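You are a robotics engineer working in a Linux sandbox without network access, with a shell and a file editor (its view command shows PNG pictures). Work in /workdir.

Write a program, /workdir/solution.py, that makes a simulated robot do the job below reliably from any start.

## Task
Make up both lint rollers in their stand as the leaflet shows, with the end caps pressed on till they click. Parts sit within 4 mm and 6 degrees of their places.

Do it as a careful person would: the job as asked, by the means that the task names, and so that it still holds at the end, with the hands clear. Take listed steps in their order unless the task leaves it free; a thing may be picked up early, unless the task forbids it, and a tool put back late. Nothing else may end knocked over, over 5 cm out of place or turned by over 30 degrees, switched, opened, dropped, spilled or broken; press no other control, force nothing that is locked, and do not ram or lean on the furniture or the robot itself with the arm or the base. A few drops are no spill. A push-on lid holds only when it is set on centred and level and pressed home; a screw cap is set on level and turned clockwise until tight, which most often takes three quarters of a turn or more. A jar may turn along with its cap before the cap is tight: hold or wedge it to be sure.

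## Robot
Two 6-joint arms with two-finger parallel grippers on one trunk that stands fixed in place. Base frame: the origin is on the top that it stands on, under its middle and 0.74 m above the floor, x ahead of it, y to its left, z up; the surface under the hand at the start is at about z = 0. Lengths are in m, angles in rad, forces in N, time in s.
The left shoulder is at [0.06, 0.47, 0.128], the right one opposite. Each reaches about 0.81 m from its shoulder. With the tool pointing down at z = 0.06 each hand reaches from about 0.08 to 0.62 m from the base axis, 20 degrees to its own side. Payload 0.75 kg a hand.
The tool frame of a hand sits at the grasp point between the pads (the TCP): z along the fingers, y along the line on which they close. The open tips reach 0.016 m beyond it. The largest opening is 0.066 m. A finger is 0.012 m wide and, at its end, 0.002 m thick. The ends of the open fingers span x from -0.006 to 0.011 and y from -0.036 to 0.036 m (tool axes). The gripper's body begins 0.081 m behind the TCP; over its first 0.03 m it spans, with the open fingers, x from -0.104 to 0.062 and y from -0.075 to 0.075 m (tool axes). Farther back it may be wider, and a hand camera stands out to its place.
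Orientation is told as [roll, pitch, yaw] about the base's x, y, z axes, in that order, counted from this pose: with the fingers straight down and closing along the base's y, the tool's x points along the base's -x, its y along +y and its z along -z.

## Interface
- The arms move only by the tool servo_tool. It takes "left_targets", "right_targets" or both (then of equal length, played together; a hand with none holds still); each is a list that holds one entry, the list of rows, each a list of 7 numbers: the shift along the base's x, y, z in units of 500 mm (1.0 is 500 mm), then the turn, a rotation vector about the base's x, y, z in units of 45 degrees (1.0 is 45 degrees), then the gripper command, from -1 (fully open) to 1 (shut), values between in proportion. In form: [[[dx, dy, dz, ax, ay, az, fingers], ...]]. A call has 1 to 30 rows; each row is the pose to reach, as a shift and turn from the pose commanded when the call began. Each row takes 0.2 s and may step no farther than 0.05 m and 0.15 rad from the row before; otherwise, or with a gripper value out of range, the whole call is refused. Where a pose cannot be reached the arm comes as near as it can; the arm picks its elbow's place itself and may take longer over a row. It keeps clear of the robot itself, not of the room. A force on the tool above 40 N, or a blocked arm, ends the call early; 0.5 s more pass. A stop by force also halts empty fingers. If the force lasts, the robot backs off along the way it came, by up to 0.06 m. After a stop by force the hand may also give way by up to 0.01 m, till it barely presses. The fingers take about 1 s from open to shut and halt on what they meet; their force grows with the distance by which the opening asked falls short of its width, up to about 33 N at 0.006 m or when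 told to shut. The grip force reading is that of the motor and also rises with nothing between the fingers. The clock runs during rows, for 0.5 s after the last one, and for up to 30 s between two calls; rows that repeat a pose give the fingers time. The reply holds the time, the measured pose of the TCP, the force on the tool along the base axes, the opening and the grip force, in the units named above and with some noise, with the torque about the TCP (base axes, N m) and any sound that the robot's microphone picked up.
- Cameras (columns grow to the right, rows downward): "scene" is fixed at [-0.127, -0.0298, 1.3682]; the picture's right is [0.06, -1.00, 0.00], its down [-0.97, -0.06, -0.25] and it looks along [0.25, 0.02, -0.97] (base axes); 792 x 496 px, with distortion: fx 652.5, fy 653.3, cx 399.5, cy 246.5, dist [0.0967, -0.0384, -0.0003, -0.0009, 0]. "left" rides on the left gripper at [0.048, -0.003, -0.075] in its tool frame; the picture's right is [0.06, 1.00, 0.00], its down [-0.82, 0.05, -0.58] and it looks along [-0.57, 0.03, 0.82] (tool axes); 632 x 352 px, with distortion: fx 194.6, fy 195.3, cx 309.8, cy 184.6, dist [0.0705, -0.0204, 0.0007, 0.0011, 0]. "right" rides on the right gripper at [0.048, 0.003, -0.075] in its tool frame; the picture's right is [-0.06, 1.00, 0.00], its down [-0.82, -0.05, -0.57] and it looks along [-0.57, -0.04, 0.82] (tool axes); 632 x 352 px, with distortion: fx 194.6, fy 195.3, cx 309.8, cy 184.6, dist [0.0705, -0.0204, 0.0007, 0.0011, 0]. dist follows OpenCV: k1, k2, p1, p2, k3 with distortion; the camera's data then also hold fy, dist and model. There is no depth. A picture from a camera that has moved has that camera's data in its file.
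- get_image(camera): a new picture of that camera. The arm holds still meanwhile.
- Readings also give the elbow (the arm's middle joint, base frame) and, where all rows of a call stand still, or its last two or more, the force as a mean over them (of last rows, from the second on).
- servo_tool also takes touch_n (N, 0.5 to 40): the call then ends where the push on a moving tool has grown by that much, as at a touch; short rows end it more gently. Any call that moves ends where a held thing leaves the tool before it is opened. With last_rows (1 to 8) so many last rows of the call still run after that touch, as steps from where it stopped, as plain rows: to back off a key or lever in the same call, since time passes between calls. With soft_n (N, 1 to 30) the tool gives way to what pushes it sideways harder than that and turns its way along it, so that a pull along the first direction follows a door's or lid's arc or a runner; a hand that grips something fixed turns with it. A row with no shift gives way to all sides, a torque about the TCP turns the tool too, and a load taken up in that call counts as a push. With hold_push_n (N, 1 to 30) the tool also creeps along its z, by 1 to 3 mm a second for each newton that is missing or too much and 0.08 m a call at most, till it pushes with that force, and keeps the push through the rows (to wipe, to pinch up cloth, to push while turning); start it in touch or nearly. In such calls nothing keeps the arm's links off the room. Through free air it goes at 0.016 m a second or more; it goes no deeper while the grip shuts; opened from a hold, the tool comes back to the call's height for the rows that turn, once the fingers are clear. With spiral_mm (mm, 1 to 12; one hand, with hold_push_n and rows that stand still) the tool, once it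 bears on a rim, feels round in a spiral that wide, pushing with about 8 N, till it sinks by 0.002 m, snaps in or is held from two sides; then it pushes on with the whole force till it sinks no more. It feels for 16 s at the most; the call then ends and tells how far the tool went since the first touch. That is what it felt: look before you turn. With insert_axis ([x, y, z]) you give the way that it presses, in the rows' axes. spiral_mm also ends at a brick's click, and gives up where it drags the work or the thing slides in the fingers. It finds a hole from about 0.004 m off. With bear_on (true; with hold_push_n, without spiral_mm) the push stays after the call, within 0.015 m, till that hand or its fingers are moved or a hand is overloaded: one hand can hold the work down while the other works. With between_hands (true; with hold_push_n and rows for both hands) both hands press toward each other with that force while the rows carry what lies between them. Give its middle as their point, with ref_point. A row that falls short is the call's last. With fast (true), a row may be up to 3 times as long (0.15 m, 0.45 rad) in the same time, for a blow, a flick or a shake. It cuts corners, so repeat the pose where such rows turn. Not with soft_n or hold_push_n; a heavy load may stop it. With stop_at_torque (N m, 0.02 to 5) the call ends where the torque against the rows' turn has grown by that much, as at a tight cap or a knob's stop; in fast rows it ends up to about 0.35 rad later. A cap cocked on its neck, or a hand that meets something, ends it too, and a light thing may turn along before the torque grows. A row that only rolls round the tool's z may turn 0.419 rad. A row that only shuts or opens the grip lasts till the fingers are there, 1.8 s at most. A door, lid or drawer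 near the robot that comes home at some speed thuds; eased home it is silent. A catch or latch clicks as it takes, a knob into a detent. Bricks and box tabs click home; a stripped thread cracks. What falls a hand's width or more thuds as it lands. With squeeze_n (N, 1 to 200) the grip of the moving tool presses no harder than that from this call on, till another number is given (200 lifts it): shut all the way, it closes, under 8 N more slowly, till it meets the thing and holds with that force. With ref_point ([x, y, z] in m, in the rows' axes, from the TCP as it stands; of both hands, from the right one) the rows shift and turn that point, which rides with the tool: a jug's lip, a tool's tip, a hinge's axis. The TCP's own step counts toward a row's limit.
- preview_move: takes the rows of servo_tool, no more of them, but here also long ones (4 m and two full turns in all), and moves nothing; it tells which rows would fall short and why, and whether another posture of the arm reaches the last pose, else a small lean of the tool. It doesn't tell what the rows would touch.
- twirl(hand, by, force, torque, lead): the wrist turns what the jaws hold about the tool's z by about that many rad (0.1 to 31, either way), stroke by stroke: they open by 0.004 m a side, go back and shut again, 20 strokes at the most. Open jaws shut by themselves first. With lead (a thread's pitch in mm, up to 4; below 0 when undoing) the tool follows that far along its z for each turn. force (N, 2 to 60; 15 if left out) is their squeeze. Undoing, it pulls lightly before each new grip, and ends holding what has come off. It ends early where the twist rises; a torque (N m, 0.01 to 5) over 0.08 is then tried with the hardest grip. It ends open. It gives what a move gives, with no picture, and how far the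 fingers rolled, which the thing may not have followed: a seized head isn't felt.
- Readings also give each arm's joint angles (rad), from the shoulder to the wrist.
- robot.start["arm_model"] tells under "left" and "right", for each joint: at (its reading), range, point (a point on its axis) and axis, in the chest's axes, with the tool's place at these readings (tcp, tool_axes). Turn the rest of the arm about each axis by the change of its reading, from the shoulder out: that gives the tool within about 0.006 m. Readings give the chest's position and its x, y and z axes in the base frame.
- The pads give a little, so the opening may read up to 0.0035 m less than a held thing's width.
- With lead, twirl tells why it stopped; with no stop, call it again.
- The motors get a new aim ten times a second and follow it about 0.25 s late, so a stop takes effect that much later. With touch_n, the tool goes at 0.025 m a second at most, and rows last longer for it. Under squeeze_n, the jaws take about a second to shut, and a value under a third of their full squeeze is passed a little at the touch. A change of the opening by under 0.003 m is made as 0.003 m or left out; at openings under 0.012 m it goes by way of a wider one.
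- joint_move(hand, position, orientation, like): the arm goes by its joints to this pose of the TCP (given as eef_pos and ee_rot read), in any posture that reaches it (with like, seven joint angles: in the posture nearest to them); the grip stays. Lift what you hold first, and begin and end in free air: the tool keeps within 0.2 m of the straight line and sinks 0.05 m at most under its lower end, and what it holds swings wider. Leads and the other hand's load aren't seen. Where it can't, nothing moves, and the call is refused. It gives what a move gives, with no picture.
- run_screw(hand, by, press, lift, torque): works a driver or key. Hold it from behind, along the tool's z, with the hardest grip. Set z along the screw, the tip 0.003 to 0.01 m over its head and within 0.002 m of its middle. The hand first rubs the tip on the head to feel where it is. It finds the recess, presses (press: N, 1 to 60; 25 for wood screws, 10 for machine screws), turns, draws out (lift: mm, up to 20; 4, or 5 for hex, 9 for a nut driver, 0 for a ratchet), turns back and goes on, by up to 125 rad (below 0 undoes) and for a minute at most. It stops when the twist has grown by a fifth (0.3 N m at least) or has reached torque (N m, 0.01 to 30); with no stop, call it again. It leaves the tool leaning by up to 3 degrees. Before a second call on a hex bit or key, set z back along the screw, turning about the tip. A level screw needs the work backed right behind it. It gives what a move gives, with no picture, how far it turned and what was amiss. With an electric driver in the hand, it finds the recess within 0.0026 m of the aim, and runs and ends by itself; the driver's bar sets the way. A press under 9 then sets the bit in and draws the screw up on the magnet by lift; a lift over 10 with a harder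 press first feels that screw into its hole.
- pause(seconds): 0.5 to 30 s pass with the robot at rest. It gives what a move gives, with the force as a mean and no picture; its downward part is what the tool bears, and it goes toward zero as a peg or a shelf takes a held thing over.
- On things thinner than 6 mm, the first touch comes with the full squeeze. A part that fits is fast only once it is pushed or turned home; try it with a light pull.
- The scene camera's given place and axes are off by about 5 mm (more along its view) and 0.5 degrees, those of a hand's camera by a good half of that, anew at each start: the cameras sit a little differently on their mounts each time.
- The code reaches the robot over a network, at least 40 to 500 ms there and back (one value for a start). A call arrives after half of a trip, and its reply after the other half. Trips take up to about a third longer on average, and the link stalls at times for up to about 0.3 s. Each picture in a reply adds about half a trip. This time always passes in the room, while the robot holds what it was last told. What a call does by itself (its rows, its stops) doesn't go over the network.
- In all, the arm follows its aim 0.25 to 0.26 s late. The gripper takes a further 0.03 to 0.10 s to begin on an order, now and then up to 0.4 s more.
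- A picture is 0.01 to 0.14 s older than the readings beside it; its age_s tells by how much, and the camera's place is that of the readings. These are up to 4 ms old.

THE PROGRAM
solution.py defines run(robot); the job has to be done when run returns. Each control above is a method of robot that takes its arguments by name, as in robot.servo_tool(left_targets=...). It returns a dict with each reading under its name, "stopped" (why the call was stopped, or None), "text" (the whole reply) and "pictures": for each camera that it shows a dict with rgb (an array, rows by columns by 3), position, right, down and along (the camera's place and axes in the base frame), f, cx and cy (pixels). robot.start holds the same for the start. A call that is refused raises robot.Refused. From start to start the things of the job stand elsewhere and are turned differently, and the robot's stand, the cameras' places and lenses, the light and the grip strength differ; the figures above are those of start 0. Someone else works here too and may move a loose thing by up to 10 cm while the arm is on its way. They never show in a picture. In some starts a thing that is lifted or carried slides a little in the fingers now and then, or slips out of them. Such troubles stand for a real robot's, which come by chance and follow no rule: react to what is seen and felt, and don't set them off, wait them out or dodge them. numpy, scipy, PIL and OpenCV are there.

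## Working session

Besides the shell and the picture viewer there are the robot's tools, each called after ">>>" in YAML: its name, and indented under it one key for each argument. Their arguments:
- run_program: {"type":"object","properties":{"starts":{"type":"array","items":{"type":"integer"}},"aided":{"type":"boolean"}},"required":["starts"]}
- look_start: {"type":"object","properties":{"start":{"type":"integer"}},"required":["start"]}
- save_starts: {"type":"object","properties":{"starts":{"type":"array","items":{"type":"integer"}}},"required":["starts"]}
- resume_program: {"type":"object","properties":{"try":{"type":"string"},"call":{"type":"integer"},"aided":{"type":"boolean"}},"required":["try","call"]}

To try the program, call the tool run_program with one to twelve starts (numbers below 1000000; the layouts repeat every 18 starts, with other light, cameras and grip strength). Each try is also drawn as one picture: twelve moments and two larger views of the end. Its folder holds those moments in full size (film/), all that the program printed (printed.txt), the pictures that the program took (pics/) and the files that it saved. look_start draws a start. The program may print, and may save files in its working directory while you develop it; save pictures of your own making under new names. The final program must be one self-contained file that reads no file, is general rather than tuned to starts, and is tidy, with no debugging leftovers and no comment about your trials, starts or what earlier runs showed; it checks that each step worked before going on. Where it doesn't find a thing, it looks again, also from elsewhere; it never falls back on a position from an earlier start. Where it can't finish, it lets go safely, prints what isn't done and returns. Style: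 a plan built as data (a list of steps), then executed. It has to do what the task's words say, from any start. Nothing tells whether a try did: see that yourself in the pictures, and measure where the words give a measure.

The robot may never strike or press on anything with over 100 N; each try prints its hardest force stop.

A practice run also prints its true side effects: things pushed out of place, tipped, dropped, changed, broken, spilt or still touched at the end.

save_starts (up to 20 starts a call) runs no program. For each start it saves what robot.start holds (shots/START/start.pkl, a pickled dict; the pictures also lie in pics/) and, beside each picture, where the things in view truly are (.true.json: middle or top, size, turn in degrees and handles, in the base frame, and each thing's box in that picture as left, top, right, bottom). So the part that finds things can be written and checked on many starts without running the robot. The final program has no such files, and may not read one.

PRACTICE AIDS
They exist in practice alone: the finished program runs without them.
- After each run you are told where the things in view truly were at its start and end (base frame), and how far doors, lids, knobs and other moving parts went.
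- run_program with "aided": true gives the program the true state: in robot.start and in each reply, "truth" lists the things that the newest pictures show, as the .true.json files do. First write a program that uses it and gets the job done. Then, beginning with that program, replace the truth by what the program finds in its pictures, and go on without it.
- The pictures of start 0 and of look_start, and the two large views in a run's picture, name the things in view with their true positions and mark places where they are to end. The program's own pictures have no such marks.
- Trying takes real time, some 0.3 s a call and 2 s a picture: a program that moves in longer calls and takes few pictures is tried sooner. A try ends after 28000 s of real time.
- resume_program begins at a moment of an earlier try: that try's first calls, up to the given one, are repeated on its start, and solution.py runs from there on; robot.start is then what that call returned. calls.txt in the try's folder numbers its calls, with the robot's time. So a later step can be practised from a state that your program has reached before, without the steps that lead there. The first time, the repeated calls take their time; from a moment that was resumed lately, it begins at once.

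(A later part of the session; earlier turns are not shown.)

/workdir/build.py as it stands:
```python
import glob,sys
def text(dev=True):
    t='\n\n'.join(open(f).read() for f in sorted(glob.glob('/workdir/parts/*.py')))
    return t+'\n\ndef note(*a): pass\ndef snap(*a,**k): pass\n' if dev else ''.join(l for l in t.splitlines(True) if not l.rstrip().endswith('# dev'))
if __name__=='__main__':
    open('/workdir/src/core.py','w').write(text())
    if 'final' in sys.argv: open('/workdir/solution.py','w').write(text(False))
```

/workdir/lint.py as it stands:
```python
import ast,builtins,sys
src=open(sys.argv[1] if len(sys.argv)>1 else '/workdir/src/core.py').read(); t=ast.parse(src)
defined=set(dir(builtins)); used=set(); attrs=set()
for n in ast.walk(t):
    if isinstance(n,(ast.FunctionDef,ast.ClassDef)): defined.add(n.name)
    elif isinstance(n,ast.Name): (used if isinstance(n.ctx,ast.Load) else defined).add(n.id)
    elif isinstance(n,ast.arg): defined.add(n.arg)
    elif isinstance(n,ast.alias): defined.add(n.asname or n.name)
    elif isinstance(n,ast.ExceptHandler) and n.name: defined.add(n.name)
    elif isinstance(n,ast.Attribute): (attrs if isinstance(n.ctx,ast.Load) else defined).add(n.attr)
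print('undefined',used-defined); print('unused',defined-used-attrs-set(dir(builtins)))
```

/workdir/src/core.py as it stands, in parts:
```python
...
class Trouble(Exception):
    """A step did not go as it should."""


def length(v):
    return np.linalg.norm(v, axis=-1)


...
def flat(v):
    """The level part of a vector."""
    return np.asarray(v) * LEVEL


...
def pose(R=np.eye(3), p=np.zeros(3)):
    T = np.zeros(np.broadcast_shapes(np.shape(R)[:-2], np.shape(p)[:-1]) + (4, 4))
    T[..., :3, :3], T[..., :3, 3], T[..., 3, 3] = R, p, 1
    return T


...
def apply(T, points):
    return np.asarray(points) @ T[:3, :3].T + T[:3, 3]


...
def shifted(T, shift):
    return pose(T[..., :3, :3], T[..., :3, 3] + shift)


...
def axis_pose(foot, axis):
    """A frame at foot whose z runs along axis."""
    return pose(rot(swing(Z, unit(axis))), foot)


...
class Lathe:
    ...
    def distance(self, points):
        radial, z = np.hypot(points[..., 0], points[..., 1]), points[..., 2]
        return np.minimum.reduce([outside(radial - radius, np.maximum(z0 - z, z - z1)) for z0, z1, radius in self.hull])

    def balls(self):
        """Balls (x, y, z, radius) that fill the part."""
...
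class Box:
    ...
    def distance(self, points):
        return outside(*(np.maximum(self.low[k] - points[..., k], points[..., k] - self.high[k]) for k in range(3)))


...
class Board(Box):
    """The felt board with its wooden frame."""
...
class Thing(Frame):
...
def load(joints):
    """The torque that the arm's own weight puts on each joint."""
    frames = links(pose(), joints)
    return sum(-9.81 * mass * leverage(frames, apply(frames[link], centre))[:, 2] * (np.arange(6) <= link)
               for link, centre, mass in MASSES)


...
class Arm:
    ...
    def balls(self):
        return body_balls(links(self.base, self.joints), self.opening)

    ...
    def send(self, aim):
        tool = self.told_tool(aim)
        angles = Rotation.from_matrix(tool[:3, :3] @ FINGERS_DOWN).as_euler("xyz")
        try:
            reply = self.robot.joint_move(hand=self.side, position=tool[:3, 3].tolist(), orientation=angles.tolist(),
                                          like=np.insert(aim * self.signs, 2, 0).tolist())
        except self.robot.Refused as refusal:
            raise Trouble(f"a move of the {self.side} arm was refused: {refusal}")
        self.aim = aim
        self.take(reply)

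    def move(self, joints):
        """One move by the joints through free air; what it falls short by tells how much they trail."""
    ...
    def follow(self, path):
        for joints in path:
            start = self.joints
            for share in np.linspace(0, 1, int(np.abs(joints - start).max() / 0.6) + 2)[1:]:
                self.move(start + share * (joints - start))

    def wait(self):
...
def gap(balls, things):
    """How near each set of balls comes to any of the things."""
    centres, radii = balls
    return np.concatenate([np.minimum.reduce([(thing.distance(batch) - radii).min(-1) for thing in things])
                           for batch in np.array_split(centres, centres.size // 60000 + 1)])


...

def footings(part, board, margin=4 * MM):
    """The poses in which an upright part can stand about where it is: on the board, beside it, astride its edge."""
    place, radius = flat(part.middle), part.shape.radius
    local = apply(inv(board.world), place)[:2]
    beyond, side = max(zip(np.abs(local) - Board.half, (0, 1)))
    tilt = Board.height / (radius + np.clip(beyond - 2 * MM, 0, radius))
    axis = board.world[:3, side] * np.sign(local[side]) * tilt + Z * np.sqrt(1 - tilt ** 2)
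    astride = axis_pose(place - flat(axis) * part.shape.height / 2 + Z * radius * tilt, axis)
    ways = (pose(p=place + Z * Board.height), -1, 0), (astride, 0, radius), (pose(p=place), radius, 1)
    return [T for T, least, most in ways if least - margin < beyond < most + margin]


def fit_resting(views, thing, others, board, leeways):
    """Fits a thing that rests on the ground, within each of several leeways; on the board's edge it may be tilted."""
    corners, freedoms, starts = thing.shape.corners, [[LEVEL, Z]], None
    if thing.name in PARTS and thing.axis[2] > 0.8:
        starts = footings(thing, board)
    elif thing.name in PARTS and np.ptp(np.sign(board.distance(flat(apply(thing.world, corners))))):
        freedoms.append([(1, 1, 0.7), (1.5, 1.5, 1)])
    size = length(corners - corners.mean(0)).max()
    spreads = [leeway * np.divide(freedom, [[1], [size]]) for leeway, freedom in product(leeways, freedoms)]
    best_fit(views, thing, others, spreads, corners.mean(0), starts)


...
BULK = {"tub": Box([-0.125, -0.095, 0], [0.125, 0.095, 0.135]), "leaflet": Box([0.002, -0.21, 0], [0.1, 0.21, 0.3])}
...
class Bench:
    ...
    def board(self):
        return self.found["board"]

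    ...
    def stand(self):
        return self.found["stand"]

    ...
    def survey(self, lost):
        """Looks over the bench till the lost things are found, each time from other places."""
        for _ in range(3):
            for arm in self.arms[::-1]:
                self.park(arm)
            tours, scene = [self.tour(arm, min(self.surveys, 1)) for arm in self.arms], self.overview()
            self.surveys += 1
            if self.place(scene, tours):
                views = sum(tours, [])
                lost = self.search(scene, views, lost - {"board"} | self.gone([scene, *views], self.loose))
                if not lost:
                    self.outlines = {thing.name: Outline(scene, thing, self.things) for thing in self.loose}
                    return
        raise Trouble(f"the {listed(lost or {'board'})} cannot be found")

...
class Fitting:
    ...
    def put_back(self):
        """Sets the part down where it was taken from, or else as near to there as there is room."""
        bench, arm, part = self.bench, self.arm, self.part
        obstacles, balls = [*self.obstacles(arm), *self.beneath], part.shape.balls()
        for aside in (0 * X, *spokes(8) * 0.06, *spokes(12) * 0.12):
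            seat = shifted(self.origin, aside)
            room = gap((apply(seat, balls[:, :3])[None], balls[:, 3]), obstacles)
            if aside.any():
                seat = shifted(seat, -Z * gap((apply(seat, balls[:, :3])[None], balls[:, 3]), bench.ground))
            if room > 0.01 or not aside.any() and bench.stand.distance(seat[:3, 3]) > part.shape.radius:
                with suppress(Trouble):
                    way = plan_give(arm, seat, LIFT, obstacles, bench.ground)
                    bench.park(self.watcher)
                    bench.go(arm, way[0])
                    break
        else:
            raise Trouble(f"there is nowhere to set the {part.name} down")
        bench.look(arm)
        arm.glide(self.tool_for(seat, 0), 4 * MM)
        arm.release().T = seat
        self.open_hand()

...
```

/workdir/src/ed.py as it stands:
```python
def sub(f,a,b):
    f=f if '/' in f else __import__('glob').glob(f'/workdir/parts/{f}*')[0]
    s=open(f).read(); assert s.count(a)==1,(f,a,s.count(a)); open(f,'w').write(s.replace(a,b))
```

```bash
cd /workdir && python3 - <<'E'
import pickle, numpy as np, glob
np.set_printoptions(precision=2,suppress=True)
for run in sorted(glob.glob('runs/01[789]*')):
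    f=open(run+'/log.pkl','rb'); last={}; i=0; t=0
    while True:
        try: n,k,r=pickle.load(f)
        except EOFError: break
        if n=='joint_move':
            h=k['hand']; q=np.array(r[h+'_joint angles']); l=np.array(k['like'])
            if h in last and (abs(l[5])<0.2 or last[h][5]*l[5]<0 or np.abs(q-l).max()>0.1): print(run[-3:],i,h,last[h][4:],l[4:],q[4:],'maxdev %.2f'%np.abs(q-l).max(),'dt %.1f'%(r['clock']-t))
            last[h]=q
        i+=1; t=r.get('clock',t)
E
```

```text
100 52 right [0.17 0.53 0.53] [-0.22  0.05  0.56] [-0.18  0.07  0.52] maxdev 0.05 dt 1.4
100 53 right [-0.18  0.07  0.52] [-0.61 -0.41  0.58] [-0.59 -0.39  0.58] maxdev 0.01 dt 1.5
100 82 right [-0.88 -0.3   0.74] [-0.87  0.22  1.06] [-0.85  0.21  1.04] maxdev 0.03 dt 1.5
100 190 left [ 0.69  0.36 -0.05] [ 0.77 -0.17 -0.3 ] [ 0.77 -0.17 -0.3 ] maxdev 0.01 dt 1.5
100 222 left [ 0.55 -0.37  0.61] [ 0.4  -0.01  1.07] [ 0.48 -0.02  0.97] maxdev 0.10 dt 1.3
100 223 left [ 0.48 -0.02  0.97] [0.25 0.35 1.53] [0.25 0.34 1.53] maxdev 0.03 dt 1.4
101 52 right [ 0.58  0.34 -0.02] [ 0.55 -0.13 -0.1 ] [ 0.53 -0.12 -0.08] maxdev 0.02 dt 1.6
101 87 right [ 0.27 -0.62  0.02] [ 0.08 -0.16  0.41] [ 0.09 -0.17  0.4 ] maxdev 0.02 dt 1.7
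101 88 right [ 0.09 -0.17  0.4 ] [-0.11  0.3   0.79] [-0.1   0.29  0.79] maxdev 0.02 dt 1.6
101 196 left [0.53 0.57 0.19] [ 0.66 -0.02 -0.16] [ 0.64 -0.   -0.14] maxdev 0.02 dt 1.8
101 227 left [ 0.59 -0.3  -0.98] [ 0.52  0.14 -1.28] [ 0.53  0.14 -1.29] maxdev 0.02 dt 1.6
102 53 right [ 0.91  0.41 -0.07] [ 1.18 -0.12 -0.56] [ 1.19 -0.11 -0.57] maxdev 0.01 dt 1.5
102 83 right [ 0.74 -0.35 -0.41] [ 0.54  0.15 -0.22] [ 0.58  0.14 -0.26] maxdev 0.04 dt 1.5
102 187 left [0.16 0.58 0.15] [ 0.33  0.1  -0.17] [ 0.32  0.11 -0.17] maxdev 0.04 dt 1.5
102 188 left [ 0.32  0.11 -0.17] [ 0.49 -0.37 -0.49] [ 0.5  -0.36 -0.5 ] maxdev 0.03 dt 1.4
102 227 left [ 0.51 -0.35 -0.94] [ 0.48  0.13 -1.21] [ 0.43  0.13 -1.16] maxdev 0.05 dt 1.4
103 51 right [-0.61  0.27  0.64] [-0.98 -0.26  0.76] [-0.99 -0.24  0.77] maxdev 0.01 dt 1.6
103 92 right [-0.65 -0.27 -0.36] [-0.34 -0.   -0.82] [-0.54 -0.01 -0.62] maxdev 0.20 dt 1.3
103 93 right [-0.54 -0.01 -0.62] [-0.03  0.27 -1.27] [-0.06  0.27 -1.25] maxdev 0.03 dt 1.5
103 205 left [0.19 0.63 0.53] [-0.01  0.16  0.46] [-0.02  0.18  0.47] maxdev 0.02 dt 1.5
103 206 left [-0.02  0.18  0.47] [-0.37 -0.23  0.27] [-0.39 -0.21  0.29] maxdev 0.04 dt 1.4
103 225 left [-0.51 -0.56  0.35] [-0.34  0.03  0.23] [-0.36  0.02  0.25] maxdev 0.04 dt 1.7
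103 252 left [-0.19  0.62  0.13] [-0.35  0.02  0.23] [-0.36  0.04  0.25] maxdev 0.01 dt 1.6
103 253 left [-0.36  0.04  0.25] [-0.51 -0.57  0.35] [-0.51 -0.56  0.35] maxdev 0.01 dt 1.7
103 285 left [-0.54 -0.34  0.73] [-0.63  0.07  1.14] [-0.53  0.07  1.04] maxdev 0.10 dt 1.4
104 53 right [-0.64  0.46  0.99] [-0.87 -0.07  0.9 ] [-0.81 -0.06  0.85] maxdev 0.06 dt 1.6
104 91 right [-0.91 -0.31  0.95] [-0.74  0.12  1.21] [-0.74  0.11  1.21] maxdev 0.03 dt 1.5
104 211 left [0.1  0.46 0.45] [-0.01  0.04  0.43] [0.02 0.05 0.39] maxdev 0.04 dt 1.5
104 212 left [0.02 0.05 0.39] [-0.12 -0.38  0.41] [-0.12 -0.37  0.41] maxdev 0.02 dt 1.5
104 255 left [-0.28 -0.36  0.57] [-0.41  0.07  0.99] [-0.37  0.07  0.94] maxdev 0.04 dt 1.4
104 689 left [ 1.14  0.58 -1.59] [ 1.31  0.09 -1.42] [ 1.29  0.1  -1.41] maxdev 0.02 dt 1.6
104 690 left [ 1.29  0.1  -1.41] [ 1.48 -0.4  -1.25] [ 1.47 -0.39 -1.25] maxdev 0.01 dt 1.5
104 700 left [ 1.4  -0.42 -0.81] [ 1.58 -0.04 -1.27] [ 1.65 -0.04 -1.33] maxdev 0.07 dt 6.5
104 701 left [ 1.65 -0.04 -1.33] [ 1.39  0.35 -1.3 ] [ 1.4   0.34 -1.29] maxdev 0.03 dt 1.4
112 53 right [0.56 0.57 0.1 ] [ 0.61  0.02 -0.2 ] [ 0.66  0.03 -0.24] maxdev 0.06 dt 1.6
112 54 right [ 0.66  0.03 -0.24] [ 0.64 -0.53 -0.49] [ 0.63 -0.52 -0.48] maxdev 0.01 dt 1.7
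112 103 right [ 0.59 -0.56 -0.4 ] [ 0.02 -0.2   0.27] [ 0.04 -0.2   0.24] maxdev 0.04 dt 1.6
112 104 right [ 0.04 -0.2   0.24] [-0.51  0.35  0.83] [-0.48  0.34  0.8 ] maxdev 0.04 dt 1.7
112 196 left [-0.11  0.66  0.32] [0.05 0.05 0.09] [0.02 0.07 0.13] maxdev 0.04 dt 1.7
112 197 left [0.02 0.07 0.13] [ 0.22 -0.55 -0.15] [ 0.21 -0.54 -0.14] maxdev 0.01 dt 1.6
112 238 left [-0.17 -0.37  0.52] [-0.29  0.08  0.79] [-0.17  0.07  0.66] maxdev 0.13 dt 1.4
105 53 right [ 0.83  0.31 -0.13] [ 0.98 -0.16 -0.41] [ 0.98 -0.15 -0.41] maxdev 0.03 dt 1.4
105 86 right [ 0.64 -0.38  0.09] [ 0.4  -0.05  0.61] [ 0.38 -0.05  0.62] maxdev 0.03 dt 1.2
105 87 right [ 0.38 -0.05  0.62] [0.15 0.28 1.14] [0.18 0.28 1.11] maxdev 0.03 dt 1.3
105 194 left [0.2  0.56 0.59] [-0.01  0.12  0.52] [0.02 0.13 0.48] maxdev 0.04 dt 1.4
105 195 left [0.02 0.13 0.48] [-0.23 -0.32  0.45] [-0.22 -0.31  0.45] maxdev 0.01 dt 1.3
105 229 left [-0.44 -0.39  0.6 ] [-0.48  0.1   0.96] [-0.48  0.1   0.97] maxdev 0.04 dt 1.4
106 574 left [-0.04  0.7   0.01] [-0.39  0.88  0.31] [-0.13  0.84  0.08] maxdev 0.38 dt 1.4
106 579 left [-0.13  0.84  0.08] [-0.41  0.91  0.44] [-0.21  0.87  0.2 ] maxdev 0.39 dt 2.3
107 53 right [-0.26  0.64  0.72] [-0.51  0.17  0.75] [-0.51  0.19  0.76] maxdev 0.01 dt 1.4
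107 54 right [-0.51  0.19  0.76] [-0.93 -0.24  0.81] [-0.93 -0.23  0.81] maxdev 0.04 dt 1.3
107 90 right [-1.18 -0.53  0.87] [-1.21 -0.18  1.18] [-1.22 -0.18  1.19] maxdev 0.03 dt 1.3
107 91 right [-1.22 -0.18  1.19] [-1.24  0.18  1.49] [-1.26  0.17  1.51] maxdev 0.03 dt 1.3
107 296 left [-0.21  0.41  0.78] [-0.63  0.06  0.88] [-0.61  0.07  0.87] maxdev 0.01 dt 1.3
107 297 left [-0.61  0.07  0.87] [-1.04 -0.28  0.98] [-1.02 -0.27  0.96] maxdev 0.02 dt 1.4
107 329 left [-1.21 -0.42  1.06] [-1.04 -0.1   1.3 ] [-1.08 -0.1   1.32] maxdev 0.04 dt 1.2
107 330 left [-1.08 -0.1   1.32] [-0.78  0.49  1.65] [-0.77  0.48  1.63] maxdev 0.02 dt 1.5
108 55 right [0.29 0.54 0.53] [0.49 0.06 0.15] [0.46 0.07 0.19] maxdev 0.04 dt 1.3
108 56 right [0.46 0.07 0.19] [ 0.69 -0.4  -0.23] [ 0.7  -0.39 -0.23] maxdev 0.03 dt 1.3
108 94 right [ 0.08 -0.5   0.46] [-0.25 -0.04  0.69] [-0.25 -0.05  0.7 ] maxdev 0.03 dt 1.3
108 95 right [-0.25 -0.05  0.7 ] [-0.57  0.42  0.92] [-0.57  0.41  0.92] maxdev 0.03 dt 1.3
108 194 left [0.15 0.61 0.51] [-0.14  0.15  0.43] [-0.11  0.16  0.4 ] maxdev 0.03 dt 1.3
108 195 left [-0.11  0.16  0.4 ] [-0.58 -0.32  0.55] [-0.58 -0.31  0.55] maxdev 0.01 dt 1.3
108 231 left [-0.95 -0.39  0.91] [-0.88  0.19  1.31] [-0.9   0.19  1.32] maxdev 0.03 dt 1.4
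109 54 right [0.68 0.58 0.13] [ 0.89  0.01 -0.3 ] [ 0.85  0.02 -0.26] maxdev 0.04 dt 1.4
109 55 right [ 0.85  0.02 -0.26] [ 1.09 -0.56 -0.73] [ 1.09 -0.54 -0.73] maxdev 0.01 dt 1.4
109 83 right [ 0.59 -0.3   0.16] [0.25 0.03 0.74] [0.49 0.03 0.5 ] maxdev 0.24 dt 1.2
109 249 left [0.17 0.63 0.54] [-0.07  0.17  0.5 ] [-0.05  0.19  0.48] maxdev 0.04 dt 1.2
109 250 left [-0.05  0.19  0.48] [-0.28 -0.21  0.41] [-0.27 -0.2   0.4 ] maxdev 0.02 dt 1.2
109 282 left [-0.52 -0.46  0.45] [-0.58 -0.12  0.97] [-0.61 -0.12  0.99] maxdev 0.02 dt 1.1
109 283 left [-0.61 -0.12  0.99] [-0.64  0.22  1.48] [-0.63  0.21  1.46] maxdev 0.02 dt 1.2
110 53 right [0.4  0.27 0.23] [ 0.42 -0.21 -0.02] [ 0.44 -0.2  -0.04] maxdev 0.02 dt 1.3
110 81 right [ 0.01 -0.45  0.23] [-0.25  0.08  0.8 ] [-0.19  0.08  0.74] maxdev 0.06 dt 1.3
110 172 left [-0.13  0.44  0.51] [-0.53 -0.11  0.56] [-0.52 -0.1   0.56] maxdev 0.01 dt 1.3
110 215 left [-0.39 -0.44 -0.1 ] [ 0.09 -0.05 -0.65] [ 0.07 -0.05 -0.63] maxdev 0.04 dt 1.3
110 216 left [ 0.07 -0.05 -0.63] [ 0.56  0.33 -1.19] [ 0.54  0.33 -1.17] maxdev 0.04 dt 1.2
111 53 right [0.06 0.38 0.29] [ 0.43 -0.18 -0.08] [ 0.44 -0.16 -0.09] maxdev 0.04 dt 1.4
111 65 right [ 0.48 -0.61 -0.35] [ 0.34 -0.17 -0.25] [ 0.35 -0.17 -0.26] maxdev 0.04 dt 6.9
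111 66 right [ 0.35 -0.17 -0.26] [ 0.21  0.28 -0.16] [ 0.19  0.28 -0.14] maxdev 0.04 dt 1.3
111 109 right [ 0.12  0.6  -0.1 ] [ 0.31 -0.01 -0.23] [ 0.3   0.   -0.22] maxdev 0.01 dt 1.6
111 121 right [ 0.5  -0.6  -0.36] [ 0.32 -0.01 -0.23] [ 0.4  -0.02 -0.32] maxdev 0.09 dt 5.2
111 122 right [ 0.4  -0.02 -0.32] [ 0.14  0.59 -0.11] [ 0.12  0.59 -0.1 ] maxdev 0.03 dt 1.4
113 51 right [-0.48  0.32  0.66] [-0.92 -0.23  0.79] [-0.9  -0.21  0.77] maxdev 0.02 dt 1.3
113 80 right [-1.25 -0.6   0.88] [-1.08 -0.06  1.31] [-1.04 -0.07  1.27] maxdev 0.04 dt 1.4
113 81 right [-1.04 -0.07  1.27] [-0.92  0.48  1.74] [-0.93  0.47  1.75] maxdev 0.03 dt 1.4
113 173 left [0.13 0.61 0.45] [-0.15  0.14  0.28] [-0.12  0.15  0.25] maxdev 0.03 dt 1.4
113 174 left [-0.12  0.15  0.25] [-0.3  -0.23  0.31] [-0.29 -0.23  0.3 ] maxdev 0.01 dt 1.2
113 219 left [-0.34 -0.35  0.32] [ 0.04  0.05 -0.17] [-0.1   0.05 -0.04] maxdev 0.14 dt 1.2
114 55 right [-0.09  0.61  0.55] [-0.49  0.12  0.67] [-0.48  0.13  0.67] maxdev 0.01 dt 1.4
114 56 right [-0.48  0.13  0.67] [-0.88 -0.36  0.79] [-0.89 -0.35  0.8 ] maxdev 0.01 dt 1.5
114 94 right [-1.09 -0.53  0.83] [-0.94 -0.08  0.94] [-0.93 -0.09  0.93] maxdev 0.05 dt 1.4
114 95 right [-0.93 -0.09  0.93] [-0.79  0.36  1.05] [-0.78  0.35  1.03] maxdev 0.04 dt 1.4
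114 228 left [0.43 0.51 0.13] [ 0.35 -0.05 -0.03] [ 0.33 -0.03 -0.02] maxdev 0.02 dt 1.7
114 262 left [-0.01 -0.47  0.29] [-0.28 -0.15  0.63] [-0.29 -0.16  0.64] maxdev 0.03 dt 1.3
114 263 left [-0.29 -0.16  0.64] [-0.43  0.25  0.95] [-0.42  0.24  0.94] maxdev 0.03 dt 1.3
115 191 left [0.19 0.59 0.15] [ 0.28  0.05 -0.06] [ 0.24  0.06 -0.02] maxdev 0.04 dt 1.4
115 192 left [ 0.24  0.06 -0.02] [ 0.36 -0.47 -0.26] [ 0.35 -0.46 -0.25] maxdev 0.03 dt 1.4
115 227 left [ 0.07 -0.46  0.39] [ 0.02 -0.15  0.35] [ 0.05 -0.15  0.32] maxdev 0.03 dt 1.2
115 228 left [ 0.05 -0.15  0.32] [-0.15  0.43  0.88] [-0.13  0.42  0.87] maxdev 0.02 dt 1.4
116 577 left [-0.45  0.26  0.73] [-0.82 -0.19  0.81] [-0.83 -0.18  0.82] maxdev 0.04 dt 1.6
116 604 left [-0.96 -0.42  0.48] [-0.65  0.12  0.33] [-0.68  0.12  0.34] maxdev 0.03 dt 1.7
117 54 right [-0.54  0.31  0.62] [-0.86 -0.11  0.78] [-0.85 -0.1   0.78] maxdev 0.01 dt 1.3
117 82 right [-1.08 -0.54  0.81] [-0.64 -0.12  0.44] [-0.66 -0.12  0.45] maxdev 0.04 dt 4.4
117 83 right [-0.66 -0.12  0.45] [-0.27  0.4   0.22] [-0.26  0.39  0.2 ] maxdev 0.03 dt 1.5
```

```bash
cd /workdir && python3 - <<'E'
import sys; sys.path.insert(0,'src')
from ed import sub
sub('10','''    """A step did not go as it should."""
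''','''    """A step did not go as it should."""


class Refusal(Trouble):
    """The robot would not make a move."""
''')
sub('50','raise Trouble(f"a move of the','raise Refusal(f"a move of the')
sub('50','''        for joints in path:
            start = self.joints
            for share in np.linspace(0, 1, int(np.abs(joints - start).max() / 0.6) + 2)[1:]:
                self.move(start + share * (joints - start))
''','''        """Passes through joint angles, in stages short enough to keep to the straight way between them."""
        for joints in path:
            for stage in np.linspace(self.joints, joints, int(np.abs(joints - self.joints).max() / 0.6) + 2)[1:-1]:
                with suppress(Refusal):
                    self.move(stage)
            self.move(joints)
''')
sub('80','''            room = gap((apply(seat, balls[:, :3])[None], balls[:, 3]), obstacles)
            if aside.any():
                seat = shifted(seat, -Z * gap((apply(seat, balls[:, :3])[None], balls[:, 3]), bench.ground))
            if room > 0.01 or not aside.any() and bench.stand.distance(seat[:3, 3]) > part.shape.radius:
''','''            if aside.any():
                there = apply(seat, balls[:, :3])[None], balls[:, 3]
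                seat = shifted(seat, -Z * gap(there, bench.ground))
                has_room = gap(there, obstacles) > 0.01 and not astride(Thing(part.name, seat), bench.board)
            else:
                has_room = bench.stand.distance(seat[:3, 3]) > part.shape.radius
            if has_room:
''')
sub('70','''def footings(part''','''def astride(part, board):
    """Whether a part may be resting partly on the board and partly beside it."""
    return np.ptp(np.sign(board.distance(flat(apply(part.world, part.shape.corners))))) > 0


def footings(part''')
sub('70','''    astride = axis_pose(place - flat(axis) * part.shape.height / 2 + Z * radius * tilt, axis)
    ways = (pose(p=place + Z * Board.height), -1, 0), (astride, 0, radius), (pose(p=place), radius, 1)''','''    tilted = axis_pose(place - flat(axis) * part.shape.height / 2 + Z * radius * tilt, axis)
    ways = (pose(p=place + Z * Board.height), -1, 0), (tilted, 0, radius), (pose(p=place), radius, 1)''')
sub('70','np.ptp(np.sign(board.distance(flat(apply(thing.world, corners))))):','astride(thing, board):')
sub('75','''                if not lost:
                    self.outlines''','''                if lost <= BULK.keys() & self.found:
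                    self.outlines''')
E
python3 build.py && python3 lint.py; cat solution.py
```

```text
undefined set()
unused {'coarse', 'run', 'hue'}
import sys; sys.path.insert(0,'/workdir/src')
import dev
def run(robot): dev.main(robot,True)
```

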